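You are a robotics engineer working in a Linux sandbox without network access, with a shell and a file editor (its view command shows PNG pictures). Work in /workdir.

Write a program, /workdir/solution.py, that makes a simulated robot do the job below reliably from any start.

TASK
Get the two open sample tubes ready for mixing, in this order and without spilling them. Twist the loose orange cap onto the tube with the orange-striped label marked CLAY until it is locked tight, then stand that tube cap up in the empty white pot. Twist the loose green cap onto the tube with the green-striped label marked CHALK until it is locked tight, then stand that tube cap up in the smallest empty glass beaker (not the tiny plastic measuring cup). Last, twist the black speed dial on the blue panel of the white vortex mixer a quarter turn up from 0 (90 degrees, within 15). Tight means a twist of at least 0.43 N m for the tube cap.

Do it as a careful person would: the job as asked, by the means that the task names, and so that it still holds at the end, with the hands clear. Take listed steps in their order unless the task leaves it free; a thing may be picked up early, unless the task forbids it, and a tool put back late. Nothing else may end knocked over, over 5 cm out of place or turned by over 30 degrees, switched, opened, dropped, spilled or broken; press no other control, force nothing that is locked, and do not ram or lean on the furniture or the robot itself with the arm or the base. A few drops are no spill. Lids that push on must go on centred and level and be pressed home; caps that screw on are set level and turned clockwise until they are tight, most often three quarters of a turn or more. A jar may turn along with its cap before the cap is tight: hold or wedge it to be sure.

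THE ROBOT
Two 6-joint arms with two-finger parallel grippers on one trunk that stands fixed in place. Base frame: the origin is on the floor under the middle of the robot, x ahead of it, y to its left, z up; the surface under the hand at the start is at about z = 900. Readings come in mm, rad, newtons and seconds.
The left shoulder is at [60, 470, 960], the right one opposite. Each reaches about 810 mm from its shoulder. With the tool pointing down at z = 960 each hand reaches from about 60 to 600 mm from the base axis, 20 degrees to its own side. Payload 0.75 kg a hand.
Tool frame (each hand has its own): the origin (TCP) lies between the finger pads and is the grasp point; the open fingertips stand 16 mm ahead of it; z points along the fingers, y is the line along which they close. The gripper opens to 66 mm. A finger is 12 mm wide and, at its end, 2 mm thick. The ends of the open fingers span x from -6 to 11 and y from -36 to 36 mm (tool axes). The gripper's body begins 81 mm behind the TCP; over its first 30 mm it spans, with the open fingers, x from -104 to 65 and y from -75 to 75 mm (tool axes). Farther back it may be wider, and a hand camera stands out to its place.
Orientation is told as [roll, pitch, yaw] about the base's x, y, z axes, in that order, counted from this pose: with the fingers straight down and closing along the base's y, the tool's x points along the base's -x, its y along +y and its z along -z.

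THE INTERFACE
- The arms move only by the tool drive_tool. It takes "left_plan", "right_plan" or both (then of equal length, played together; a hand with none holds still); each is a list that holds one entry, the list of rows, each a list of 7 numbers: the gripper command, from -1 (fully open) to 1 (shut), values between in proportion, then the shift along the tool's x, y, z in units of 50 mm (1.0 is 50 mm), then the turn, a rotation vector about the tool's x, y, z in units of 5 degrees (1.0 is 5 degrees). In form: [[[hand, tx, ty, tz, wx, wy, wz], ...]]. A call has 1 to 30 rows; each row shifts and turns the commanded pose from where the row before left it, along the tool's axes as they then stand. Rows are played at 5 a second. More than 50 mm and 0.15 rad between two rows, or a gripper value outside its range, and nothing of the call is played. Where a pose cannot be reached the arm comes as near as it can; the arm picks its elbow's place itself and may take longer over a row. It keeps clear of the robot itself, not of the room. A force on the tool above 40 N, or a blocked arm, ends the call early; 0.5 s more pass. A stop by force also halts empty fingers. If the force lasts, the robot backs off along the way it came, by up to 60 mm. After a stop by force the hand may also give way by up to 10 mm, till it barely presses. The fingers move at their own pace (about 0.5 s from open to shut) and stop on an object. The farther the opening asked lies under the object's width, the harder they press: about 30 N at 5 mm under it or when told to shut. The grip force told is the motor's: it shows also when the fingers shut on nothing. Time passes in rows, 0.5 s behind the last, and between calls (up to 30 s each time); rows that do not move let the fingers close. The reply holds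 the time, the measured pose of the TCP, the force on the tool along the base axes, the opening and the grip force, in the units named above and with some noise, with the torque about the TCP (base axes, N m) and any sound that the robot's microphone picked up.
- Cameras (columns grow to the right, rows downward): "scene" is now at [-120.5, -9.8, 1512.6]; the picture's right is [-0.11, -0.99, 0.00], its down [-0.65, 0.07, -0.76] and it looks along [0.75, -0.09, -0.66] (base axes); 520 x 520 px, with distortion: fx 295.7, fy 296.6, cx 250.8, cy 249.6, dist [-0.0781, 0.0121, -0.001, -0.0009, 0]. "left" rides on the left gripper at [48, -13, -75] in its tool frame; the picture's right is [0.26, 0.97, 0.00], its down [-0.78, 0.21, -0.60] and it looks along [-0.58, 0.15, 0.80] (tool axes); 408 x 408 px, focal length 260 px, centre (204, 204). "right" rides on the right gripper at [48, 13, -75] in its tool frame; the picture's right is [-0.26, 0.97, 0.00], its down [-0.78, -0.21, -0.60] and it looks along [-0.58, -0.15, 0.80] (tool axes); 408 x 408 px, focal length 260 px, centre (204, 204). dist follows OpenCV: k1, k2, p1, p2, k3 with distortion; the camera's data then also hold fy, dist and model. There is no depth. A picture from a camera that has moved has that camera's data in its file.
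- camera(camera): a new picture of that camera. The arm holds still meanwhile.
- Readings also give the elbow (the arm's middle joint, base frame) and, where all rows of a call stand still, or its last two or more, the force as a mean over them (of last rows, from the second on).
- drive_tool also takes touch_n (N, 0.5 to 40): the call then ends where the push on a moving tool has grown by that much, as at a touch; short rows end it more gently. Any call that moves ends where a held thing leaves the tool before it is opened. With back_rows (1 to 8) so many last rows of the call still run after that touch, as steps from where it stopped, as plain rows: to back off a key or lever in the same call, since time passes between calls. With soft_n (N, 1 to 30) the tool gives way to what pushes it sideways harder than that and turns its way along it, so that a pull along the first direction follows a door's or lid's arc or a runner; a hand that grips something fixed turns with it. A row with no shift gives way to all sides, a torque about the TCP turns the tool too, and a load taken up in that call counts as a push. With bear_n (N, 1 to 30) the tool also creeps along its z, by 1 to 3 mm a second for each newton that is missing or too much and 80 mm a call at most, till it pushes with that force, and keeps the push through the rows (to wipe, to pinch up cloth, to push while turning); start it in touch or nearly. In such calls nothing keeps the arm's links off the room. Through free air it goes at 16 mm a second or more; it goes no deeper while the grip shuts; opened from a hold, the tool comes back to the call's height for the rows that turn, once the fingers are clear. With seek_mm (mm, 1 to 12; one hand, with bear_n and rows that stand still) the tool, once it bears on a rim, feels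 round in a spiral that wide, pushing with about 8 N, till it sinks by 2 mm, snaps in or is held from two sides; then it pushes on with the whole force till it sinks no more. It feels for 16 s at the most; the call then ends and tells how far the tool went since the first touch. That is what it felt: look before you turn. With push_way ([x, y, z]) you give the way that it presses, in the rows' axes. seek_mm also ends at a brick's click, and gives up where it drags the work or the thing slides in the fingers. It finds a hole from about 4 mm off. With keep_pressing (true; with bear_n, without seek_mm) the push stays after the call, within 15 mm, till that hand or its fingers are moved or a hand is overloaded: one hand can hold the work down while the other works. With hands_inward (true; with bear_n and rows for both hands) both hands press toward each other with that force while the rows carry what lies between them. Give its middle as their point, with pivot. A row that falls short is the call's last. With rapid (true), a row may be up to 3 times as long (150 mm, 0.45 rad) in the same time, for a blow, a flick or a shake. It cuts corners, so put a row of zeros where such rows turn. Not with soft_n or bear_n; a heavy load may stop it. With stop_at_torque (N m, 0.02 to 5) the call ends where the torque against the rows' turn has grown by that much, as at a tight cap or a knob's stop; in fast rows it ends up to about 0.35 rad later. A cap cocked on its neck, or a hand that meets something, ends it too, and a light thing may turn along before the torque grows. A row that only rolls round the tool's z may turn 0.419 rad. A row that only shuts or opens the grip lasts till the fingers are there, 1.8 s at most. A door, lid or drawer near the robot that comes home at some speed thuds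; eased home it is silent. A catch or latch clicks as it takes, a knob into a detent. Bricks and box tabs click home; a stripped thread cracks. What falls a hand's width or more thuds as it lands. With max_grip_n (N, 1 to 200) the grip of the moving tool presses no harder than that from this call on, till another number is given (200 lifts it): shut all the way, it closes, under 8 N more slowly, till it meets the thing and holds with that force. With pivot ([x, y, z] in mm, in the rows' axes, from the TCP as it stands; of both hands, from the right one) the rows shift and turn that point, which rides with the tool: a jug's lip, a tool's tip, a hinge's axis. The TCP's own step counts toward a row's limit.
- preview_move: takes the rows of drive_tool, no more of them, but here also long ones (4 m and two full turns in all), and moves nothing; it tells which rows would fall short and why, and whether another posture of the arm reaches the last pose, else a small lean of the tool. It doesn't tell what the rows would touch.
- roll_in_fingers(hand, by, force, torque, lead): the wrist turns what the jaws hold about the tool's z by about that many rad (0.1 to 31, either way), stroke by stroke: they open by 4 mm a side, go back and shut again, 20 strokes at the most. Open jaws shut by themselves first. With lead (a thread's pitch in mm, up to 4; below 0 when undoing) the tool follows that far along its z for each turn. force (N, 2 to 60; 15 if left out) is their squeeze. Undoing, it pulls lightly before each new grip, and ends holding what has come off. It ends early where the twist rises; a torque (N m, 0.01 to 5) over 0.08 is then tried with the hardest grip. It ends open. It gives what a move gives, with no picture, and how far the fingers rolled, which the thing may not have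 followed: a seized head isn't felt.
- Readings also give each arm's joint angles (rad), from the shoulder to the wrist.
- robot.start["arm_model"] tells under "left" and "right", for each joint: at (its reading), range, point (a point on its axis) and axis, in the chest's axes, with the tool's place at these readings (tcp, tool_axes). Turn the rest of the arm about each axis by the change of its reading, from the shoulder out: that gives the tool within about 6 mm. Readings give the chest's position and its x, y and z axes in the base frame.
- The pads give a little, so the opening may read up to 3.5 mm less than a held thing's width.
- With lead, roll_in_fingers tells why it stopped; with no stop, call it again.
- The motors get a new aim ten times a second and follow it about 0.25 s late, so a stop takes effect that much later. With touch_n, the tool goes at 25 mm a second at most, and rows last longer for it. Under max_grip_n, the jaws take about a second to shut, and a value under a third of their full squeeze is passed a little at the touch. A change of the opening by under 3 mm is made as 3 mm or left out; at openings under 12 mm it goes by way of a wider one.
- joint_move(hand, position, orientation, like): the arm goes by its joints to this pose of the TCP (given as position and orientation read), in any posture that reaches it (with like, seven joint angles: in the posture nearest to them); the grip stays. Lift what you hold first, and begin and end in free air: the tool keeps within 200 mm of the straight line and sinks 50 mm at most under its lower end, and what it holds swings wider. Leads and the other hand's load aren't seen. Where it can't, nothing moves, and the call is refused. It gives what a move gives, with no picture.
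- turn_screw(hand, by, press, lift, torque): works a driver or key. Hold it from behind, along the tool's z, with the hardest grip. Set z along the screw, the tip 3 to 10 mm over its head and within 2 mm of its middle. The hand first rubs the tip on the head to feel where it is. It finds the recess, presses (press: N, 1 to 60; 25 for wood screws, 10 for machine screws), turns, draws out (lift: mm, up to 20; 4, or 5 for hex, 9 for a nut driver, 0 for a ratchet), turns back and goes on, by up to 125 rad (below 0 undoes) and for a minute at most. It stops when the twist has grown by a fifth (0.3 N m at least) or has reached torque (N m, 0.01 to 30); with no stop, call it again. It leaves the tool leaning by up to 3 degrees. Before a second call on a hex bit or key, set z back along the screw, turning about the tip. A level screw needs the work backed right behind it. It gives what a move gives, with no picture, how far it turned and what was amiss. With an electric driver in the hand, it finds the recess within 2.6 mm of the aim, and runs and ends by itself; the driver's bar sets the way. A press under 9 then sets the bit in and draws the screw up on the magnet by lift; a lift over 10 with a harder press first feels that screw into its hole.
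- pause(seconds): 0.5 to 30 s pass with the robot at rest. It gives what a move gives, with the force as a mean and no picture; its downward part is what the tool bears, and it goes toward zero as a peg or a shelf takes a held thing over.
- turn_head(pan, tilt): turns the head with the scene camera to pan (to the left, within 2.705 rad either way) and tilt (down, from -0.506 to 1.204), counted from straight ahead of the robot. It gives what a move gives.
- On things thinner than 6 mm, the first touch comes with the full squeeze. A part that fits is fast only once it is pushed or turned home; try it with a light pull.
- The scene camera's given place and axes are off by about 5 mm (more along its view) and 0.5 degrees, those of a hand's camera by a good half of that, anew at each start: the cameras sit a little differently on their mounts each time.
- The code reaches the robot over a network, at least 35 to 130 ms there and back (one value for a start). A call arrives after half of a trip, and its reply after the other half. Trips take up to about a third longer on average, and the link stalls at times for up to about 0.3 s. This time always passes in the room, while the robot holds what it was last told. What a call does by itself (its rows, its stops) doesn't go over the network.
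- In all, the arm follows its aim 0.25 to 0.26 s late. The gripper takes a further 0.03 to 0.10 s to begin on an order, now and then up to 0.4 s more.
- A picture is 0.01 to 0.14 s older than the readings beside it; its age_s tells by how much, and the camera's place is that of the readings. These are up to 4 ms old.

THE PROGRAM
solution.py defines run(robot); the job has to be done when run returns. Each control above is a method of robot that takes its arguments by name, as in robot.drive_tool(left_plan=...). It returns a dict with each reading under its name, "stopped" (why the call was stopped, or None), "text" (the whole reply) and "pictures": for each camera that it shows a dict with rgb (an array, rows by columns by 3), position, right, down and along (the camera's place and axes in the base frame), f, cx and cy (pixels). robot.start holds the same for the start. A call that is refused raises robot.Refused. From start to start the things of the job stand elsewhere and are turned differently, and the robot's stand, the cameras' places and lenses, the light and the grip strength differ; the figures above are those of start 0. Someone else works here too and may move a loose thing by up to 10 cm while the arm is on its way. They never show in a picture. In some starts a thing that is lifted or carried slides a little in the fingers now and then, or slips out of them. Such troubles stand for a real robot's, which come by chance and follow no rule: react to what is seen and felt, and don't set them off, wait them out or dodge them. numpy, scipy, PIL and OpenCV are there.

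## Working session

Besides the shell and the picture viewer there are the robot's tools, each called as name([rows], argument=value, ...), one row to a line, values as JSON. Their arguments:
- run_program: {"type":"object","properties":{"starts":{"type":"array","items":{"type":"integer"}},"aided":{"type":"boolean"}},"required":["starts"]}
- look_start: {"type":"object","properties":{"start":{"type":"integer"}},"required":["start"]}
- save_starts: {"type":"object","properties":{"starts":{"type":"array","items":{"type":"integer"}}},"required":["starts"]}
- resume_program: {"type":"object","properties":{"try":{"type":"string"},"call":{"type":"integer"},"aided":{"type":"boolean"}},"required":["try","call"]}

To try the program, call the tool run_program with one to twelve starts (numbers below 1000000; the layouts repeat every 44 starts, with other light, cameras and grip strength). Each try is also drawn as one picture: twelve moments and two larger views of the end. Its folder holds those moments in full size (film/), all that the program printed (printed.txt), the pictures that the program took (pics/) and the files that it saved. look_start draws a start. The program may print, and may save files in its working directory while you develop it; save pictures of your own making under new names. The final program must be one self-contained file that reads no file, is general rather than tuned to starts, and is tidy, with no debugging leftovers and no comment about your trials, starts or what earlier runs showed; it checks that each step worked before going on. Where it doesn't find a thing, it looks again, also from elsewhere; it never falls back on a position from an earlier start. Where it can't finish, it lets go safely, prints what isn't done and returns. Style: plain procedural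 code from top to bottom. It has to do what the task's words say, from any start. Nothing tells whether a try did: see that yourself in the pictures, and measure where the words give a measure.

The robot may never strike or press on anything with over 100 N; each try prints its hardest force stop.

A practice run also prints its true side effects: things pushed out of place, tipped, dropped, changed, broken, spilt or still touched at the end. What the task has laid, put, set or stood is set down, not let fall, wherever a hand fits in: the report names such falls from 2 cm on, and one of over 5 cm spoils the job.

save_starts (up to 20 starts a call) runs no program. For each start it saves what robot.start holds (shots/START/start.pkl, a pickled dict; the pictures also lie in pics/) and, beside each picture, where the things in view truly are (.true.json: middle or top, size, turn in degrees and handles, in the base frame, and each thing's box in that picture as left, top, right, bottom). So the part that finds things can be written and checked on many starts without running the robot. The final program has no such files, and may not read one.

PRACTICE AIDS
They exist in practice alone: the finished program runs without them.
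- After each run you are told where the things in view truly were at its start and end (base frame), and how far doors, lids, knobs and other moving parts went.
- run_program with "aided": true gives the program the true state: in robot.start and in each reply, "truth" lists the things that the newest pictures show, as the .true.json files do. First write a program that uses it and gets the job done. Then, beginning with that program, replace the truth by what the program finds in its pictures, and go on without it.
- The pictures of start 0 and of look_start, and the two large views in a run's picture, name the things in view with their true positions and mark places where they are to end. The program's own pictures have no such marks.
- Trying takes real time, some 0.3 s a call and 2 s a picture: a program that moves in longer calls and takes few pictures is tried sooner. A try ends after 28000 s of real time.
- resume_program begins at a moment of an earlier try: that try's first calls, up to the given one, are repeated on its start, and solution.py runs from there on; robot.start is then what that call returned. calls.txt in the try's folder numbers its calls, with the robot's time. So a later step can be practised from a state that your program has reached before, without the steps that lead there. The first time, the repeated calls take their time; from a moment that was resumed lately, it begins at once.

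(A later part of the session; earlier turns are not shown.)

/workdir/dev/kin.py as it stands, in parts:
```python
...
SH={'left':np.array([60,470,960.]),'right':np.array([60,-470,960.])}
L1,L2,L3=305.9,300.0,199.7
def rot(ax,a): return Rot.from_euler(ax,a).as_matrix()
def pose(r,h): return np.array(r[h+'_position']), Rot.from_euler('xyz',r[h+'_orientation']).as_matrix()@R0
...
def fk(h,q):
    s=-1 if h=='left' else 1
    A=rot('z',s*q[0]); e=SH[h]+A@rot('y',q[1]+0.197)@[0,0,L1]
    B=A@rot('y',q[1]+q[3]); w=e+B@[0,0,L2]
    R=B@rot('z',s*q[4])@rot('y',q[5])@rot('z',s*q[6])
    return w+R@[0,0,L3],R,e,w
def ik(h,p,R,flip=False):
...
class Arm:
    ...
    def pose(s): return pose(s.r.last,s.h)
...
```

run_program(starts=[1,2])

```text
start 1: the program ran to its end; ended at 149 s after 130 calls; force stops 0; side effects: none; picture: runs/009_start1/film.png
truly, at the start (base frame, mm): sample tube middle [402.0, -116.0, 955.0], turned -111.0 degrees; rod pot middle [569.0, -108.0, 945.0], turned 144.0 degrees; sample tube middle [430.0, 287.0, 955.0], turned 125.0 degrees; small beaker middle [622.0, 103.0, 936.0], turned -149.0 degrees; vortex speed dial middle [593.0, 208.0, 953.0], turned to 0.0 degrees (shut 0.0, open 180.0); tube cap middle [341.0, -440.0, 993.0], turned -110.0 degrees; sample tube middle [341.0, -440.0, 948.0], turned -110.0 degrees; glass beaker middle [408.0, -387.0, 945.0], turned -115.0 degrees; rubber stopper middle [403.0, -403.0, 922.0], turned -90.0 degrees; steel nut middle [369.0, -540.0, 902.0], turned -75.0 degrees; tube cap middle [350.0, 120.0, 906.0], turned -90.0 degrees; volume key middle [514.0, -481.0, 945.0], slid to -0.0 (shut 0.0, open 2.0); rate key middle [514.0, -457.0, 945.0], slid to -0.0 (shut 0.0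, open 2.0); stop key middle [514.0, -505.0, 945.0], slid to -0.0 (shut 0.0, open 2.0); syringe tip cap middle [390.0, -622.0, 908.0], turned -90.0 degrees; run key middle [514.0, -529.0, 945.0], slid to -0.0 (shut 0.0, open 2.0)
truly, at the end (base frame, mm): sample tube middle [402.0, -116.0, 955.0], turned -111.0 degrees; rod pot middle [569.0, -108.0, 945.0], turned 144.0 degrees; sample tube middle [430.0, 287.0, 955.0], turned 125.0 degrees; small beaker middle [622.0, 103.0, 936.0], turned -149.0 degrees; vortex speed dial middle [593.0, 208.0, 953.0], turned to 0.0 degrees (shut 0.0, open 180.0); tube cap middle [341.0, -440.0, 993.0], turned -110.0 degrees; sample tube middle [341.0, -440.0, 948.0], turned -110.0 degrees; glass beaker middle [408.0, -387.0, 945.0], turned -115.0 degrees; rubber stopper middle [403.0, -403.0, 922.0], turned -90.0 degrees; steel nut middle [369.0, -540.0, 902.0], turned -75.0 degrees; rate key middle [514.0, -457.0, 945.0], slid to -0.0 (shut 0.0, open 2.0); volume key middle [514.0, -481.0, 945.0], slid to -0.0 (shut 0.0, open 2.0); stop key middle [514.0, -505.0, 945.0], slid to -0.0 (shut 0.0, open 2.0); stir dial middle [559.0, 420.0, 951.0], turned to 0.0 degrees (shut 0.0, open 180.0); syringe tip cap middle [390.0, -622.0, 908.0], turned -90.0 degrees; heat dial middle [559.0, 520.0, 951.0], turned to 0.0 degrees (shut 0.0, open 180.0)
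truly, parts that move: vortex speed dial turns from 0 (shut) to 180 (open) degrees: 0 at the start, 0 to 0 on the way, 0 at the end; volume key slides from 0 (shut) to 2 (open) mm: -0 at the start, -0 to -0 on the way, -0 at the end; rate key slides from 0 (shut) to 2 (open) mm: -0 at the start, -0 to -0 on the way, -0 at the end; stop key slides from 0 (shut) to 2 (open) mm: -0 at the start, -0 to -0 on the way, -0 at the end; run key slides from 0 (shut) to 2 (open) mm: -0 at the start, -0 to -0 on the way, -0 at the end; stir dial turns from 0 (shut) to 180 (open) degrees: 0 at the start, 0 to 0 on the way, 0 at the end; heat dial turns from 0 (shut) to 180 (open) degrees: 0 at the start, 0 to 0 on the way, 0 at the end; vortex cup slides from 0 (shut) to 4 (open) mm: -0 at the start, -0 to -0 on the way, -0 at the end

start 2: the program ran to its end; ended at 157 s after 130 calls; force stops 0; side effects: none; picture: runs/009_start2/film.png
truly, at the start (base frame, mm): sample tube middle [454.0, -370.0, 955.0], turned 76.0 degrees; rod pot middle [676.0, -140.0, 945.0], turned -173.0 degrees; sample tube middle [413.0, 16.0, 955.0], turned 56.0 degrees; small beaker middle [518.0, -136.0, 936.0], turned -108.0 degrees; vortex speed dial middle [593.0, 58.0, 953.0], turned to 0.0 degrees (shut 0.0, open 180.0); tube cap middle [350.0, -190.0, 906.0], turned -90.0 degrees; tube cap middle [350.0, -30.0, 906.0], turned -90.0 degrees; heat dial middle [559.0, 370.0, 951.0], turned to 0.0 degrees (shut 0.0, open 180.0); beaker with blue crystals middle [580.0, 485.0, 947.0], turned -90.0 degrees; large beaker middle [595.0, 590.0, 956.0], turned -90.0 degrees; stir dial middle [559.0, 270.0, 951.0], turned to 0.0 degrees (shut 0.0, open 180.0); measuring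 cup middle [542.0, -395.0, 919.0], turned -90.0 degrees; glass beaker middle [408.0, -537.0, 945.0], turned -115.0 degrees; tube cap middle [341.0, -590.0, 993.0], turned -110.0 degrees
truly, at the end (base frame, mm): sample tube middle [454.0, -370.0, 955.0], turned 76.0 degrees; rod pot middle [676.0, -140.0, 945.0], turned -173.0 degrees; sample tube middle [413.0, 16.0, 955.0], turned 56.0 degrees; small beaker middle [518.0, -136.0, 936.0], turned -108.0 degrees; vortex speed dial middle [593.0, 58.0, 953.0], turned to 0.0 degrees (shut 0.0, open 180.0); tube cap middle [341.0, -590.0, 993.0], turned -110.0 degrees; glass beaker middle [408.0, -537.0, 945.0], turned -115.0 degrees; sample tube middle [341.0, -590.0, 948.0], turned -110.0 degrees; rubber stopper middle [403.0, -554.0, 922.0], turned -90.0 degrees; tube cap middle [350.0, -190.0, 906.0], turned -90.0 degrees; heat dial middle [559.0, 370.0, 951.0], turned to 0.0 degrees (shut 0.0, open 180.0); measuring cup middle [542.0, -395.0, 919.0], turned -90.0 degrees; stir dial middle [559.0, 270.0, 951.0], turned to 0.0 degrees (shut 0.0, open 180.0); beaker with blue crystals middle [580.0, 485.0, 947.0], turned -90.0 degrees; large beaker middle [595.0, 590.0, 956.0], turned -90.0 degrees; run key middle [514.0, -679.0, 945.0], slid to -0.0 (shut 0.0, open 2.0)
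truly, parts that move: vortex speed dial turns from 0 (shut) to 180 (open) degrees: 0 at the start, 0 to 0 on the way, 0 at the end; heat dial turns from 0 (shut) to 180 (open) degrees: 0 at the start, 0 to 0 on the way, 0 at the end; stir dial turns from 0 (shut) to 180 (open) degrees: 0 at the start, 0 to 0 on the way, 0 at the end; vortex cup slides from 0 (shut) to 4 (open) mm: -0 at the start, -0 to -0 on the way, -0 at the end; syringe drawer slides from 0 (shut) to 340 (open) mm: 0 at the start, 0 to 0 on the way, 0 at the end; dial turns from 0 (shut) to 355 (open) degrees: 0 at the start, 0 to 0 on the way, 0 at the end; run key slides from 0 (shut) to 2 (open) mm: -0 at the start, -0 to -0 on the way, -0 at the end
```

```bash
cd /workdir; cat > tools/sagfit.py <<'E'
import sys,glob; sys.path.insert(0,'/workdir/dev')
from kin import *
np.set_printoptions(suppress=True,linewidth=150)
for f in sys.argv[1:]:
  D=pickle.load(open(f+'/sag.pkl','rb'))
  for h in D:
    Q=[];C=[]
    for p,R,r in D[h]:
        P,RR=pose(r,h); qc=ik(h,p,R); qm=ik(h,P,RR)
        if qc is None: continue
        Q.append(qm);C.append(qc)
    Q=np.array(Q);C=np.array(C); dQ=np.diff(Q,axis=0); Q=Q[1:];C=C[1:]
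    a1=Q[:,1]+.197;a2=Q[:,1]+Q[:,3];a3=a2+Q[:,5]
    rad=(306*np.sin(a1)+300*np.sin(a2)+100*np.sin(a3))/500
    print(f,h)
    for j in (0,1,3,4,5,6):
        m=abs(dQ[:,j])>0.004; s=np.sign(dQ[m,j]); y=(Q-C)[m,j]
        g={1:rad,3:np.sin(a2),5:np.sin(a3)}.get(j,rad)[m]
        X=np.c_[np.ones(m.sum()),g,s,s*g] if j in(1,5) else np.c_[np.ones(m.sum()),s]
        c=np.linalg.lstsq(X,y,rcond=None)[0]
        print('  ',j,m.sum(),c.round(4),'res %.4f %.4f'%((y-X@c).std(),abs(y-X@c).max()))
E
python3 tools/sagfit.py runs/009* runs/007_start0
```

```text
runs/009_start1 left
   0 48 [-0.0005 -0.0028] res 0.0029 0.0120
   1 38 [-0.0041  0.0277 -0.0095 -0.0115] res 0.0059 0.0314
   3 53 [ 0.0098 -0.0057] res 0.0081 0.0187
   4 52 [-0.0007 -0.0031] res 0.0036 0.0069
   5 56 [-0.0009  0.0009 -0.0035  0.    ] res 0.0052 0.0135
   6 55 [-0.0005 -0.0021] res 0.0039 0.0093
runs/009_start1 right
   0 52 [ 0.0005 -0.0028] res 0.0022 0.0083
   1 35 [-0.0043  0.0275 -0.0014 -0.0181] res 0.0036 0.0096
   3 51 [ 0.0065 -0.0063] res 0.0074 0.0197
   4 58 [-0.002  -0.0036] res 0.0033 0.0089
   5 58 [ 0.0002  0.0063 -0.0044  0.002 ] res 0.0044 0.0107
   6 60 [ 0.0012 -0.0034] res 0.0042 0.0128
runs/009_start2 left
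   0 49 [ 0.0004 -0.0028] res 0.0021 0.0048
   1 46 [ 0.0037  0.02   -0.0057 -0.0127] res 0.0060 0.0306
   3 53 [ 0.0091 -0.0072] res 0.0063 0.0165
   4 50 [-0.0019 -0.0021] res 0.0046 0.0166
   5 54 [-0.0002  0.0001 -0.0055 -0.0015] res 0.0044 0.0102
   6 52 [ 0.0007 -0.0024] res 0.0048 0.0121
runs/009_start2 right
   0 51 [-0.0001 -0.0031] res 0.0029 0.0120
   1 32 [-0.0016  0.0264 -0.0107 -0.0097] res 0.0046 0.0181
   3 48 [ 0.0065 -0.0072] res 0.0061 0.0157
   4 61 [-0.0013 -0.0023] res 0.0038 0.0127
   5 57 [-0.0002  0.0055 -0.0037 -0.0029] res 0.0043 0.0121
   6 60 [ 0.     -0.0033] res 0.0044 0.0104
runs/007_start0 left
   0 27 [ 0.0017 -0.0025] res 0.0023 0.0090
   1 41 [ 0.005   0.0189 -0.0062 -0.0139] res 0.0080 0.0414
   3 57 [ 0.0033 -0.0073] res 0.0069 0.0231
   4 58 [-0.0013 -0.0023] res 0.0052 0.0177
   5 66 [ 0.0017  0.0071 -0.0028 -0.0054] res 0.0051 0.0136
   6 54 [ 0.0029 -0.004 ] res 0.0048 0.0132
runs/007_start0 right
   0 19 [-0.0012 -0.0026] res 0.0016 0.0028
   1 30 [-0.0012  0.0262 -0.0051 -0.017 ] res 0.0017 0.0045
   3 41 [ 0.006  -0.0082] res 0.0043 0.0089
   4 46 [-0.0004 -0.0016] res 0.0033 0.0080
   5 52 [-0.0006  0.0079 -0.0038  0.0004] res 0.0046 0.0104
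   6 42 [-0.0001 -0.0021] res 0.0052 0.0195
```

```bash
cd /workdir; cat >> dev/kin.py <<'E'
def jac(h,q):
    p,R=fk(h,q)[:2]; J=np.zeros((6,7))
    for j in (0,1,3,4,5,6):
        d=np.zeros(7);d[j]=1e-5; p2,R2=fk(h,q+d)[:2]
        J[:3,j]=(p2-p)/1e-5/1000; J[3:,j]=Rot.from_matrix(R2@R.T).as_rotvec()/1e-5
    return J
E
cat > tools/taufit.py <<'E'
import sys,glob; sys.path.insert(0,'/workdir/dev')
from kin import *
np.set_printoptions(suppress=True,linewidth=150)
for f in sys.argv[1:]:
  D=pickle.load(open(f+'/sag.pkl','rb'))
  for h in D:
    Q=[];C=[];T=[];QJ=[]
    for p,R,r in D[h]:
        P,RR=pose(r,h); qc=ik(h,p,R); qm=ik(h,P,RR)
        if qc is None or qm[3]<0.5: continue
        qj=np.array(r[h+'_joint angles']);QJ.append(qj-qm)
        Q.append(qj);C.append(qc);T.append(jac(h,qj).T@np.r_[r[h+'_ft_force'],r[h+'_ft_torque']])
    Q=np.array(Q);C=np.array(C);T=np.array(T); dQ=np.r_[np.zeros((1,7)),np.diff(Q,axis=0)]
    a1=Q[:,1]+.197;a2=Q[:,1]+Q[:,3];a3=a2+Q[:,5]
    rad=(306*np.sin(a1)+300*np.sin(a2)+100*np.sin(a3))/500
    print(f,h,np.mean(QJ,0).round(4),np.std(QJ,0).round(4))
    for j in (0,1,3,4,5,6):
        y=(Q-C)[:,j]
        X=np.c_[T[:,j],np.ones(len(y)),np.sin(a1),np.sin(a2),np.sin(a3)] if j in(1,3,5) else np.c_[T[:,j],np.ones(len(y))]
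        c=np.linalg.lstsq(X,y,rcond=None)[0]
        m=abs(dQ[:,j])>0.004; s=np.sign(dQ[m,j]); X2=np.c_[np.ones(m.sum()),s,s*rad[m]] if j==1 else np.c_[np.ones(m.sum()),s]; c2=np.linalg.lstsq(X2,T[m,j],rcond=None)[0]
        print('  ',j,c.round(4),'res %.4f %.4f'%((y-X@c).std(),abs(y-X@c).max()),' tau|moving',c2.round(2),(T[m,j]-X2@c2).std().round(2))
E
python3 tools/taufit.py runs/009_start1 runs/007_start0
```

```text
runs/009_start1 left [ 0.      0.0015  0.     -0.002   0.      0.0014 -0.0008] [0.0008 0.0009 0.     0.0013 0.0011 0.0011 0.0012]
   0 [ 0.0032 -0.0004] res 0.0034 0.0144  tau|moving [ 0.01 -0.3 ] 0.39
   1 [ 0.0023  0.0264  0.0093 -0.0101  0.0019] res 0.0183 0.0337  tau|moving [ 0.77 -0.11 -0.57] 2.18
   3 [ 0.0015 -0.0249  0.0019  0.0324 -0.0027] res 0.0070 0.0174  tau|moving [ 0.4  -3.83] 2.36
   4 [ 0.0051 -0.0003] res 0.0046 0.0117  tau|moving [ 0.03 -0.06] 0.16
   5 [ 0.0004  0.0494  0.0034 -0.0525  0.0019] res 0.0060 0.0138  tau|moving [ 0.11 -0.51] 2.93
   6 [ 0.0093 -0.0015] res 0.0047 0.0110  tau|moving [ 0.   -0.02] 0.05
runs/009_start1 right [ 0.      0.0015  0.     -0.0021 -0.      0.0015 -0.0008] [0.0007 0.0011 0.     0.0017 0.0012 0.0016 0.0014]
   0 [0.0041 0.0007] res 0.0030 0.0120  tau|moving [-0.02 -0.24] 0.33
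   1 [ 0.0013 -0.0886  0.0183  0.104   0.0013] res 0.0149 0.0299  tau|moving [ 0.71  2.38 -2.92] 1.98
   3 [ 0.0015  0.0489 -0.005  -0.044  -0.    ] res 0.0056 0.0152  tau|moving [ 0.33 -3.46] 1.96
   4 [ 0.0126 -0.0021] res 0.0043 0.0107  tau|moving [-0.   -0.08] 0.14
   5 [ 0.0005  0.0183  0.0049 -0.0191  0.007 ] res 0.0052 0.0135  tau|moving [ 0.02 -0.61] 2.58
   6 [0.0344 0.0005] res 0.0048 0.0152  tau|moving [-0.   -0.03] 0.04
runs/007_start0 left [-0.0002  0.0014  0.     -0.002  -0.0001  0.0012 -0.001 ] [0.0007 0.0009 0.     0.0013 0.0012 0.0014 0.0014]
   0 [0.0004 0.001 ] res 0.0030 0.0136  tau|moving [ 0.05 -0.07] 0.8
   1 [ 0.0026  0.0267 -0.0082  0.0001  0.0023] res 0.0171 0.0383  tau|moving [ 0.7  -0.72  0.59] 1.85
   3 [ 0.0019 -0.0293 -0.0018  0.0312  0.0011] res 0.0052 0.0194  tau|moving [ 0.62 -3.64] 1.68
   4 [ 0.0002 -0.002 ] res 0.0055 0.0174  tau|moving [ 0.03 -0.  ] 0.3
   5 [-0.0012  0.035   0.0029 -0.0332  0.0048] res 0.0058 0.0239  tau|moving [0.29 1.04] 2.37
   6 [0.0138 0.0007] res 0.0062 0.0152  tau|moving [-0.   -0.01] 0.04
runs/007_start0 right [-0.      0.0013  0.     -0.0019 -0.      0.0009 -0.0007] [0.0007 0.0009 0.     0.0011 0.0009 0.0012 0.0011]
   0 [ 0.0041 -0.0014] res 0.0024 0.0067  tau|moving [-0.02 -0.4 ] 0.44
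   1 [ 0.0012  0.0575 -0.0043 -0.0376  0.002 ] res 0.0147 0.0289  tau|moving [ 0.49 -2.78  2.71] 1.92
   3 [ 0.0017  0.0018  0.0031  0.0002 -0.0024] res 0.0037 0.0084  tau|moving [ 0.86 -4.12] 1.42
   4 [0.0035 0.0002] res 0.0036 0.0133  tau|moving [-0.01  0.01] 0.19
   5 [-0.0005 -0.0167 -0.0048  0.0209  0.0068] res 0.0051 0.0122  tau|moving [0.51 0.83] 2.37
   6 [ 0.0184 -0.0013] res 0.0050 0.0161  tau|moving [-0.   -0.01] 0.04
```

```bash
cd /workdir; sed -i 's/0\.197/0.196/g; s/L1,L2,L3=305.9/L1,L2,L3=305.85/' dev/kin.py; cat > dev/capfit.py <<'E'
from kin import *
import cv2
from scipy.optimize import least_squares
def rays(c,uv):
    x=(uv[:,0]-c['cx'])/c['f']; y=(uv[:,1]-c['cy'])/c['f']
    d=x[:,None]*c['right']+y[:,None]*c['down']+c['along']; return d/np.linalg.norm(d,axis=1)[:,None]
def capedge(c,col):
    im=c['rgb'].astype(np.float32); s=im.sum(2)+30
    f=(im[...,0]-im[...,2]*.5-im[...,1]*.5)/s if col=='o' else (im[...,1]-.7*im[...,0]-.3*im[...,2])/s
    m=(f>(0.2 if col=='o' else 0.09)).astype(np.uint8); n,lab,st,cen=cv2.connectedComponentsWithStats(m)
    if n<2: return None
    k=1+st[1:,4].argmax()
    if st[k,4]<300: return None
    a=(im[...,0]-im[...,2]*.5-im[...,1]*.5) if col=='o' else (im[...,1]-.7*im[...,0]-.3*im[...,2])
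    out=[]; M=(lab==k).astype(np.float32); g=im.mean(2)
    for t in np.linspace(0,2*np.pi,120,endpoint=False):
        d=np.array([np.cos(t),np.sin(t)]); r=np.arange(0,90,0.25); P=(cen[k]+r[:,None]*d).astype(np.float32)
        S=lambda I:cv2.remap(I,P[:,0:1],P[:,1:2],cv2.INTER_LINEAR)[:,0]
        mm=S(M); i=np.where(mm>0.5)[0].max()
        if i<20 or i+20>len(r): continue
        q=P[i+14]
        if q.min()<1 or q.max()>406 or S(g)[i+14]<70: continue
        v=S(a); hi=v[i-16:i-10].mean(); lo=v[i+10:i+16].mean()
        e=r[i-10]-.125+((v[i-10:i+10]-lo)/(hi-lo)).sum()*.25
        out.append(cen[k]+e*d+0.5)
    return np.array(out)
def sdist(o,D,b,a,r,h):
    # signed distance of rays to a cylinder silhouette (centre b, axis a)
    best=[]
    z=np.linspace(-h/2,h/2,7); out=np.full(len(D),1e9)
    for zz in z:
        c=b+zz*a; t=((c-o)@a)/(D@a); X=o+t[:,None]*D-c; rho=np.linalg.norm(X,axis=1)
        n=X/rho[:,None]; tan=np.cross(a,n); w=np.cross(tan,D); w/=np.linalg.norm(w,axis=1)[:,None]
        out=np.minimum(out,(rho-r)*abs((n*w).sum(1))/t)
    return out*260
E
cat > tools/t1.py <<'E'
import sys; sys.path.insert(0,'/workdir/dev')
from capfit import *
np.set_printoptions(suppress=True,linewidth=150)
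L=pickle.load(open('runs/007_start0/log.pkl','rb')); obs={'left':[],'right':[]}
for n,k,r in L:
    if 'clock' in r: last=r
    if n=='camera' and r.get('tag') in('cap','roll','tilt'):
        h=k['camera'];c=r['pictures'][h]; e=capedge(c,'o' if h=='right' else 'g')
        if e is not None and len(e)>60: obs[h].append((r['tag'],c,pose(last,h),rays(c,e)))
for h,cap in(('right',[350,-90,906.]),('left',[350,70,906.])):
    O=obs[h]; cap=np.array(cap)
    def res(x,per=False):
        out=[]
        for tag,c,(p,R),D in O:
            E=R@Rot.from_rotvec(x[:3]).as_matrix()@R.T
            o=p+E@(c['position']-p)+R@x[3:6]
            out.append(sdist(o,D@E.T,cap+x[6:9],np.array([0,0,1.]),x[9],x[10]))
        return out if per else np.concatenate(out)
    o=least_squares(res,np.r_[np.zeros(9),18,12],loss='soft_l1',x_scale=[.01]*3+[1]*8)
    print(h,np.degrees(o.x[:3]).round(2),o.x[3:].round(2),o.fun.std())
    x=o.x
    for (tag,c,(p,R),D) in O:
        E=R@Rot.from_rotvec(x[:3]).as_matrix()@R.T; oo=p+E@(c['position']-p)+R@x[3:6]
        f=lambda y:sdist(oo,D@E.T,cap+x[6:9]+y[:3],np.array([y[3],y[4],1.])/np.linalg.norm([y[3],y[4],1.]),17.8,11.6)
        q=least_squares(f,np.zeros(5),loss='soft_l1',f_scale=.3,x_scale=[1,1,1,.02,.02])
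        print('  ',tag,p.round(),len(D),q.x[:3].round(1),np.degrees(q.x[3:]).round(1),q.fun.std().round(2))
E
python3 tools/t1.py
```

```text
right [-0.65  0.25 -7.47] [ 0.19 -3.35  4.    0.02  1.24  0.46 17.34 11.21] 1.114138397692657
   cap [ 332. -113. 1080.] 120 [-0.4  1.4 -4.1] [ -7.4 -10. ] 0.11
   cap [ 350.  -90. 1000.] 120 [ 1.4  0.1 -3.5] [-7.5 -6.8] 0.23
   cap [350. -90. 960.] 120 [ 0.9  0.7 -3.4] [-5.4 -3.2] 0.4
   cap [350. -90. 936.] 120 [ 0.6  1.1 -2.7] [-2.3 -1.2] 0.28
   roll [350. -91. 933.] 120 [-0.   1.3 -2.8] [-0.9 -1.9] 0.26
   roll [351. -90. 934.] 120 [-0.5  1.2 -2.7] [0.2 0.3] 0.59
   roll [350. -91. 933.] 120 [-1.3  1.1 -3.1] [0.7 0.9] 0.88
   roll [351. -89. 935.] 120 [-0.6  0.9 -2.8] [-0.1 -0. ] 0.48
   roll [349. -90. 935.] 120 [ 0.1  1.4 -2.8] [-1.5 -1.6] 0.24
   roll [350. -90. 936.] 120 [ 0.7  1.1 -2.7] [-1.5 -0.6] 0.34
   roll [350. -90. 936.] 120 [ 1.2  0.3 -2.8] [-3.5 -0.5] 0.62
   roll [350. -90. 936.] 120 [ 1.1 -0.4 -2.9] [-5.3  1.1] 0.65
   roll [351. -90. 936.] 120 [ 0.7 -1.2 -3.9] [-6.1  7.2] 1.02
   tilt [350. -90. 940.] 120 [ 1.2  1.1 -1.9] [-2.   1.5] 0.27
   tilt [350. -90. 941.] 120 [ 0.9  1.5 -1.2] [-3.7  2.4] 0.21
   tilt [351. -91. 940.] 120 [ 0.1  1.7 -3.1] [-4.2  1. ] 0.28
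   tilt [349. -89. 940.] 120 [1.1 1.4 0.2] [-2.5  3.4] 0.33
   tilt [351. -90. 940.] 120 [ 0.7  0.7 -2.8] [-2.  -0.9] 0.36
left [-0.23  2.32 -5.86] [-1.9  -1.15 -3.79 -2.82 -6.93  3.84 17.42 11.28] 2.140801827064625
   cap [ 332.   94. 1080.] 120 [ 1.6 -0.6 -5.9] [-10.4   8.6] 0.14
   cap [ 350.   70. 1000.] 120 [ 0.4 -0.9 -4.3] [-7.9  6. ] 0.23
   cap [350.  71. 960.] 120 [ 0.7 -0.8 -3.5] [-7.4  5.8] 0.44
   cap [350.  70. 934.] 116 [ 0.6 -0.5 -2.6] [-2.4  2.8] 0.63
   roll [349.  70. 932.] 118 [ 0.9  0.1 -2.4] [-2.8  1.1] 0.68
   roll [350.  70. 932.] 120 [ 0.6  0.5 -1.7] [-0.6  1.9] 0.37
   roll [350.  70. 935.] 120 [ 0.1  0.8 -1.8] [-0.1  0.5] 0.33
   roll [351.  70. 935.] 120 [ 0.6  0.3 -1.8] [-2.1  1.2] 0.41
   roll [350.  69. 936.] 120 [ 0.4 -0.2 -2.4] [-3.7  1.2] 0.67
   roll [350.  70. 936.] 117 [ 0.7 -0.6 -3. ] [-3.4  3.8] 0.61
   roll [350.  70. 935.] 116 [ 0.4 -1.1 -2.9] [-3.1  4.4] 0.77
   roll [352.  70. 937.] 119 [-0.1 -1.3 -3.9] [-0.   8.9] 0.7
   roll [350.  70. 934.] 95 [-0.9 -0.8 -2.9] [-1.4  2.6] 0.63
   tilt [350.  69. 941.] 118 [ 0.4 -0.1  0.5] [0.9 0.6] 0.49
   tilt [350.  70. 941.] 108 [-0.4  1.3  3.2] [1.6 1.8] 0.24
   tilt [349.  70. 940.] 119 [-4.3 -0.9  0.9] [2.6 3. ] 0.33
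   tilt [351.  70. 938.] 101 [2.7 3.2 1.5] [0.4 0.1] 0.35
   tilt [350.  69. 940.] 118 [ 0.5 -0.3 -3.1] [-4.1  4.8] 0.83
```

```bash
cd /workdir; cat > tools/t2.py <<'E'
import sys; sys.path.insert(0,'/workdir/dev')
from capfit import *
np.set_printoptions(suppress=True,linewidth=150,precision=2)
L=pickle.load(open('runs/007_start0/log.pkl','rb')); ims=[]
for n,k,r in L:
    if 'clock' in r: last=r
    if n=='camera' and r.get('tag') in('cap','roll','tilt'):
        h=k['camera'];c=r['pictures'][h]; e=capedge(c,'o' if h=='right' else 'g')
        if h=='right':
            D=rays(c,e)
            def f(y):
                a=np.array([y[3],y[4],1.]);a/=np.linalg.norm(a); return sdist(c['position'],D,np.array([350,-90,906.])+y[:3],a,17.8,y[5])
            q=least_squares(f,np.r_[np.zeros(5),12],x_scale=[1,1,1,.02,.02,1])
            print(r['tag'],q.x[:3],np.degrees(q.x[3:5]),q.x[5].round(1),q.fun.std().round(2))
            m=e.mean(0).astype(int); x0,y0=m-55
            im=cv2.resize(c['rgb'][y0:y0+110,x0:x0+110,::-1],None,fx=4,fy=4,interpolation=cv2.INTER_NEAREST)
            for p,s in zip(e,q.fun): cv2.circle(im,tuple(((p-[x0,y0])*4).astype(int)),1,(255,0,0) if s>0 else (0,255,0),-1)
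            if im.shape[:2]==(440,440): ims.append(im)
cv2.imwrite('tmp/a.png',np.hstack([ims[i] for i in (1,5,11,13)]))
E
python3 tools/t2.py
```

```text
cap [2.41 1.93 0.95] [-9.22 -8.75] 10.7 0.11
cap [-0.24  3.    5.08] [-2.83 -1.67] 4.6 0.21
cap [ 0.14  4.38 -1.64] [-9.08 -4.95] 16.1 0.37
cap [-1.08  4.52  2.11] [-3.73 -1.08] 10.9 0.26
roll [-2.54  3.26  1.74] [-1.98 -3.18] 11.2 0.25
roll [-3.09  1.53  2.15] [-0.1  -1.57] 10.6 0.57
roll [-2.69  0.07  1.25] [ 4.03 -4.31] 10.7 0.8
roll [-3.3   1.33  1.87] [ 0.16 -2.58] 10.8 0.45
roll [-2.45  3.22  1.79] [-2.63 -2.3 ] 11.4 0.23
roll [-1.05  4.49  2.32] [-3.2  -0.92] 10.6 0.31
roll [1.28 4.28 1.07] [-7.23  1.32] 11.9 0.57
roll [2.77 3.31 1.51] [-6.27  3.71] 11.0 0.61
roll [3.36 1.33 1.54] [-3.32  9.09] 9.4 0.96
tilt [-2.15  4.52  2.71] [-1.1   0.42] 11.4 0.27
tilt [-4.29  4.54  3.43] [-1.88 -0.85] 10.7 0.16
tilt [-5.32  1.82  1.78] [-1.19 -1.18] 10.5 0.21
tilt [-2.75  6.58  5.01] [-2.9  -0.36] 10.4 0.27
tilt [-0.84  4.27  1.61] [-4.12 -0.95] 11.4 0.34
```

View /workdir/tmp/a.png

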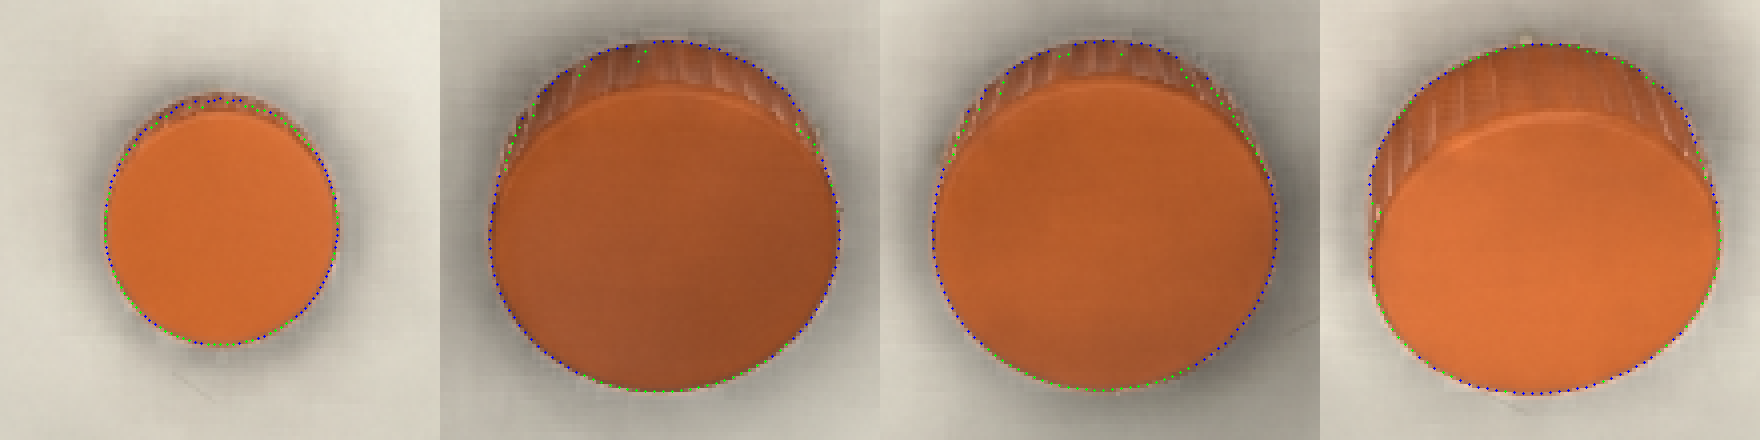

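```bash
cd /workdir; cat > dev/manh.py <<'E'
from kin import *
import cv2
def rays(c,uv):
    x=(uv[:,0]-c['cx'])/c['f']; y=(uv[:,1]-c['cy'])/c['f']
    d=x[:,None]*c['right']+y[:,None]*c['down']+c['along']; return d/np.linalg.norm(d,axis=1)[:,None]
LSD=cv2.createLineSegmentDetector()
def segs(c,minlen=18):
    g=cv2.cvtColor(c['rgb'],cv2.COLOR_RGB2GRAY); g2=cv2.resize(g,None,fx=2,fy=2,interpolation=cv2.INTER_CUBIC)
    s=cv2.createLineSegmentDetector(cv2.LSD_REFINE_STD,0.5,0.6,1.0).detect(g2)[0][:,0]/2+0.5
    L=np.linalg.norm(s[:,2:]-s[:,:2],axis=1); return s[L>minlen],L[L>minlen]
def manhattan(c,dbg=False):
    s,L=segs(c); a,b=rays(c,s[:,:2]),rays(c,s[:,2:]); n=np.cross(a,b); n/=np.linalg.norm(n,axis=1)[:,None]
    m=a+b; m/=np.linalg.norm(m,axis=1)[:,None]
    sig=np.hypot(0.004,1.2/L**1.35*3)
    g=np.radians(np.arange(-7,7.1,0.7)); W=np.stack(np.meshgrid(g,g,g),-1).reshape(-1,3)
    A=np.stack([np.cross(n,e) for e in np.eye(3)],1)  # n_true.e = n.e + w.(n x e)
    sc=np.sqrt(1-m**2).clip(0.2)
    r=abs(n[None]+np.einsum('wk,sek->wse',W,A))/sc
    S=(np.exp(-.5*(r.min(2)/np.hypot(sig,0.008))**2)*np.sqrt(L)).sum(1)-0.5*(W**2).sum(1)/0.04**2
    w=W[S.argmax()]; R=Rot.from_rotvec(w).as_matrix()
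    for it in range(8):
        nn=n@R.T; k=(abs(nn)/sc).argmin(1); i=np.arange(len(k)); e=nn[i,k]/sc[i,k]/sig
        J=np.cross(nn,np.eye(3)[k])/(sc[i,k]*sig)[:,None]; wt=np.exp(-.5*(e/2.5)**2)
        H=J.T@(J*wt[:,None])+np.eye(3)/0.04**2
        R=Rot.from_rotvec(-np.linalg.solve(H,J.T@(wt*e)+Rot.from_matrix(R).as_rotvec()/0.04**2)).as_matrix()@R
    out=Rot.from_matrix(R).as_rotvec(),np.linalg.inv(H)
    return out+(s,k,wt) if dbg else out
E
cat > tools/t3.py <<'E'
import sys; sys.path.insert(0,'/workdir/dev')
from manh import *
np.set_printoptions(suppress=True,linewidth=150,precision=1)
for s in range(1,9):
    d=pickle.load(open(f'shots/{s}/start.pkl','rb'))
    for h in SH:
        w,C=manhattan(d['pictures'][h]); print(s,h,np.degrees(w),np.degrees(np.sqrt(np.diag(C))),end=' | ')
    print()
L=pickle.load(open('runs/007_start0/log.pkl','rb')); last=L[0][2]
for n,k,r in L:
    if 'clock' in r: last=r
    if n=='camera' and 'tag' in r:
        h=k['camera'];c=r['pictures'][h]; w,C=manhattan(c); p,R=pose(last,h)
        if np.sqrt(np.trace(C))<0.02: print(h,r['tag'],p.round(),np.array(last[h+'_joint angles'])[[0,1,3,4,5,6]],'base',np.degrees(w),'tool',np.degrees(R.T@w),np.degrees(np.sqrt(np.diag(C))))
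E
python3 tools/t3.py
```

```text
1 left [ 0.1 -2.9  2.1] [0.2 0.6 0.2] | 1 right [-1.6 -0.4  3. ] [0.2 0.1 0.2] | 
2 left [ 1.7 -1.1 -0.2] [0.2 0.4 0.2] | 2 right [-0.8 -1.3  0. ] [0.1 0.4 0.2] | 
3 left [ 1.9 -1.6 -2.9] [0.2 0.4 0.2] | 3 right [-1.2  2.4  0.3] [0.1 0.4 0.2] | 
4 left [ 0.6 -2.6 -4.3] [0.2 0.4 0.2] | 4 right [ 2.6 -1.5  1.9] [0.2 0.3 0.2] | 
5 left [ 0.2 -1.6 -1.6] [0.2 0.4 0.2] | 5 right [1.1 0.4 0.3] [0.2 0.6 0.2] | 
6 left [ 0.5 -2.7 -2. ] [0.2 0.4 0.2] | 6 right [-0.7  0.4 -2.9] [0.2 0.4 0.2] | 
7 left [-0.3  1.2  3.7] [0.2 0.5 0.2] | 7 right [-0.7  0.8  2.6] [0.2 0.4 0.2] | 
8 left [-1.9  1.  -3.9] [0.2 0.5 0.2] | 8 right [ 0.9 -4.  -2.1] [0.2 0.4 0.2] | 
right cap [ 332. -113. 1080.] [ 0.9  0.3  1.1  0.   1.8 -0. ] base [ 1.1 -2.5  0.6] tool [ 1.4 -2.4 -0.6] [0.3 0.2 0.2]
right cap [ 350.  -90. 1000.] [ 0.9  0.4  1.2  0.   1.5 -0. ] base [ 1.9 -2.9  1.4] tool [ 1.2 -3.2 -1.4] [0.4 0.2 0.4]
right cap [350. -90. 960.] [ 0.9  0.4  1.3  0.   1.4 -0. ] base [ 3.6 -3.5  3.1] tool [ 0.6 -5.  -3.1] [0.7 0.2 0.3]
right cap [350. -90. 936.] [0.9 0.5 1.3 0.  1.3 0. ] base [ 7.7 -5.3 -4.6] tool [-0.5 -9.3  4.6] [0.3 0.2 0.3]
right roll [350. -91. 933.] [ 0.9  0.5  1.3  0.   1.3 -0.6] base [ 1.2 -2.4 -0.1] tool [ 2.4 -1.3  0.1] [0.4 0.2 0.4]
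right roll [351. -90. 934.] [ 0.9  0.5  1.3 -0.   1.3 -1.2] base [ 3.2 -0.2  1. ] tool [ 1.8 -2.6 -1. ] [0.4 0.5 0.2]
right roll [350. -91. 933.] [ 0.9  0.5  1.3 -0.   1.3 -1.8] base [ 2.5 -0.2 -1.8] tool [ 2.4 -0.9  1.8] [0.2 0.4 0.2]
right roll [351. -89. 935.] [ 0.9  0.5  1.3  0.   1.3 -1.2] base [ 0.4 -1.7  0.8] tool [ 1.6  0.5 -0.8] [0.2 0.3 0.1]
right roll [349. -90. 935.] [ 0.9  0.5  1.3  0.   1.3 -0.6] base [ 0.6 -2.6  0.4] tool [ 2.5 -0.8 -0.4] [0.4 0.2 0.3]
right roll [350. -90. 936.] [ 0.9  0.5  1.3 -0.   1.3  0. ] base [ 4.1 -3.4 -5.2] tool [ 0.2 -5.2  5.3] [0.6 0.3 0.2]
right roll [350. -90. 936.] [0.9 0.5 1.3 0.  1.3 0.6] base [-1.4 -1.5  2.1] tool [ 1.8 -0.9 -2.1] [0.3 0.4 0.5]
right roll [350. -90. 936.] [ 0.9  0.5  1.3 -0.   1.3  1.2] base [-2.5  0.3 -0.4] tool [ 2.5 -0.4  0.4] [0.2 0.4 0.3]
right roll [351. -90. 936.] [0.9 0.5 1.3 0.  1.3 1.8] base [-6.5 -7.1  4.5] tool [-1.4 -9.5 -4.5] [0.2 0.2 0.2]
right tilt [350. -90. 940.] [ 0.9  0.3  1.6 -0.   1.   0. ] base [1.4 3.  2.2] tool [-3.7  0.7 -1.2] [0.2 0.2 0.2]
right tilt [350. -90. 941.] [ 0.9  0.1  1.9  0.   0.5 -0. ] base [ 0.3  1.3 -4.9] tool [1.6 0.5 4.7] [0.2 0.2 0.2]
right tilt [351. -91. 940.] [ 0.8  0.2  1.8  0.5  0.7 -1. ] base [0.3 0.6 0.3] tool [-0.7 -0.2  0.1] [0.3 0.4 0.5]
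right tilt [349. -89. 940.] [ 1.1  0.2  1.8 -0.5  0.7  1. ] base [0.3 0.4 7. ] tool [-4.1  0.2 -5.7] [0.2 0.4 0.1]
right tilt [351. -90. 940.] [ 0.9  0.5  1.3  0.   1.4 -0. ] base [ 0.  -2.6  3.3] tool [ 2.  -1.6 -3.3] [0.4 0.2 0.4]
right thing [ 434. -178. 1118.] [ 0.7  0.   1.5  0.   1.1 -0. ] base [0.9 0.6 0.2] tool [-1.  -0.1  0.4] [0.1 0.2 0.4]
right thing [ 458. -158. 1066.] [ 0.7  0.1  1.5 -0.   1.   0. ] base [ 0.8  0.8 -0.1] tool [-0.9  0.1  0.6] [0.2 0.2 0.4]
right thing [ 476. -143. 1035.] [ 0.7  0.2  1.5 -0.   0.9  0. ] base [ 0.7  1.  -0.7] tool [-0.6  0.4  1.2] [0.2 0.3 0.6]
right thing [ 527. -131. 1131.] [0.6 0.3 1.2 0.  0.9 0. ] base [0.7 0.4 0.1] tool [-0.6 -0.1  0.5] [0.1 0.2 0.2]
right thing [ 560. -107. 1087.] [ 0.6  0.4  1.1  0.   0.9 -0. ] base [0.8 0.1 0.1] tool [-0.6 -0.3  0.4] [0.1 0.2 0.3]
right thing [ 583.  -91. 1059.] [ 0.6  0.6  1.  -0.   0.9 -0. ] base [ 0.9 -0.3  1. ] tool [-1.1 -0.7 -0.4] [0.1 0.2 0.2]
left cap [ 332.   94. 1080.] [ 0.9  0.4  1.  -0.   1.8  0. ] base [ 1.4 -0.7  1.9] tool [-1.4  0.8 -1.9] [0.3 0.2 0.3]
left cap [ 350.   70. 1000.] [ 0.9  0.5  1.1 -0.   1.6 -0. ] base [-0.3 -1.9  2.3] tool [-1.3 -1.4 -2.3] [0.4 0.2 0.5]
left cap [350.  71. 960.] [ 0.9  0.5  1.2 -0.   1.5 -0. ] base [-0.  -2.  -6.2] tool [-1.6 -1.2  6.2] [0.4 0.2 0.3]
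left cap [350.  70. 934.] [ 0.9  0.5  1.2  0.   1.4 -0. ] base [-0.4 -2.1 -5.9] tool [-1.5 -1.5  5.9] [0.5 0.2 0.3]
left roll [349.  70. 932.] [ 0.9  0.5  1.2 -0.   1.4  0.6] base [ 0.6 -1.3  0.2] tool [-0.9 -1.  -0.2] [0.3 0.4 0.3]
left roll [350.  70. 932.] [0.9 0.5 1.2 0.  1.4 1.2] base [ 1.7 -1.  -1.2] tool [-1.4 -1.4  1.2] [0.2 0.4 0.7]
left roll [350.  70. 935.] [0.9 0.5 1.2 0.  1.4 1.8] base [ 2.  -0.4  2.7] tool [-1.  -1.8 -2.7] [0.3 0.3 0.2]
left roll [351.  70. 935.] [0.9 0.5 1.2 0.  1.4 1.2] base [ 1.6 -0.9 -1. ] tool [-1.3 -1.2  1. ] [0.2 0.4 0.6]
left roll [350.  69. 936.] [ 0.9  0.5  1.2 -0.   1.4  0.6] base [ 0.7 -1.2  0.6] tool [-1.  -0.9 -0.6] [0.3 0.4 0.3]
left roll [350.  70. 936.] [ 0.9  0.5  1.2 -0.   1.4 -0. ] base [-0.4 -2.  -6. ] tool [-1.3 -1.5  6. ] [0.4 0.2 0.3]
left roll [352.  70. 937.] [ 0.9  0.5  1.2 -0.   1.4 -1.2] base [-1.4 -0.4  5.2] tool [-1.1 -0.9 -5.2] [0.3 0.3 0.4]
left roll [350.  70. 934.] [ 0.9  0.5  1.2  0.   1.4 -1.8] base [-1.5 -0.   6.6] tool [-1.4 -0.5 -6.6] [0.2 0.3 0.3]
left tilt [350.  69. 941.] [ 0.9  0.3  1.5  0.   1.  -0. ] base [ 1.4 -0.8 -3.1] tool [-0.5  0.7  3.4] [0.2 0.4 0.3]
left tilt [350.  70. 941.] [ 0.9  0.2  1.8  0.   0.5 -0. ] base [1.1 1.  1.5] tool [-0.7  1.5 -1.3] [0.2 0.2 0.2]
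left tilt [349.  70. 940.] [ 1.1  0.2  1.8 -0.5  0.7  1. ] base [ 0.6 -0.8 -2.1] tool [ 0.4 -0.5  2.3] [0.2 0.4 0.3]
left tilt [351.  70. 938.] [ 0.8  0.3  1.8  0.5  0.7 -0.9] base [1.1 1.4 0.4] tool [ 0.8  1.3 -1.1] [0.3 0.4 0.4]
left tilt [350.  69. 940.] [ 0.9  0.5  1.2 -0.   1.4  0. ] base [-0.7 -1.8 -6.3] tool [-1.1 -1.6  6.2] [0.4 0.2 0.3]
left thing [ 415.   36. 1118.] [ 0.9  0.4  1.  -0.   1.2 -0. ] base [1.5 2.6 0.5] tool [ 0.6  2.7 -1. ] [0.1 0.2 0.3]
left thing [ 434.   10. 1068.] [ 0.9  0.5  1.   0.   1.1 -0. ] base [1.7 2.5 0.6] tool [ 0.4  2.9 -1. ] [0.1 0.2 0.3]
left thing [ 447.   -5. 1034.] [ 0.9  0.5  1.   0.   1.1 -0. ] base [1.5 2.1 0.8] tool [ 0.2  2.5 -1. ] [0.1 0.3 0.4]
left thing [ 579.  134. 1087.] [ 0.6  0.3  1.4  0.   0.3 -0. ] base [0.3 1.5 0.9] tool [-0.5  1.4 -0.9] [0.1 0.4 0.2]
left thing [ 622.  106. 1058.] [ 0.6  0.5  1.2  0.   0.4 -0. ] base [0.3 1.2 0.8] tool [-0.5  1.1 -0.7] [0.1 0.4 0.2]
left thing [ 652.   86. 1038.] [ 0.6  0.7  1.   0.   0.4 -0. ] base [ 0.3 -1.   0.8] tool [-1.1 -0.7  0.3] [0.1 0.5 0.2]
left dial [ 471.  159. 1044.] [ 0.9  0.2  1.7 -1.   0.9  1.4] base [ 0.2 -0.9  2.9] tool [-2.4 -0.9 -1.5] [0.1 0.4 0.3]
left dial [527. 159. 999.] [ 0.8  0.3  1.6 -1.   0.7  1.4] base [ 0.2 -0.5  2.6] tool [-2.2 -0.5 -1.4] [0.1 0.3 0.3]
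left dial [560. 158. 976.] [ 0.7  0.4  1.5 -1.   0.7  1.4] base [ 0.1 -0.4  2.5] tool [-2.1 -0.4 -1.4] [0.1 0.3 0.2]
```

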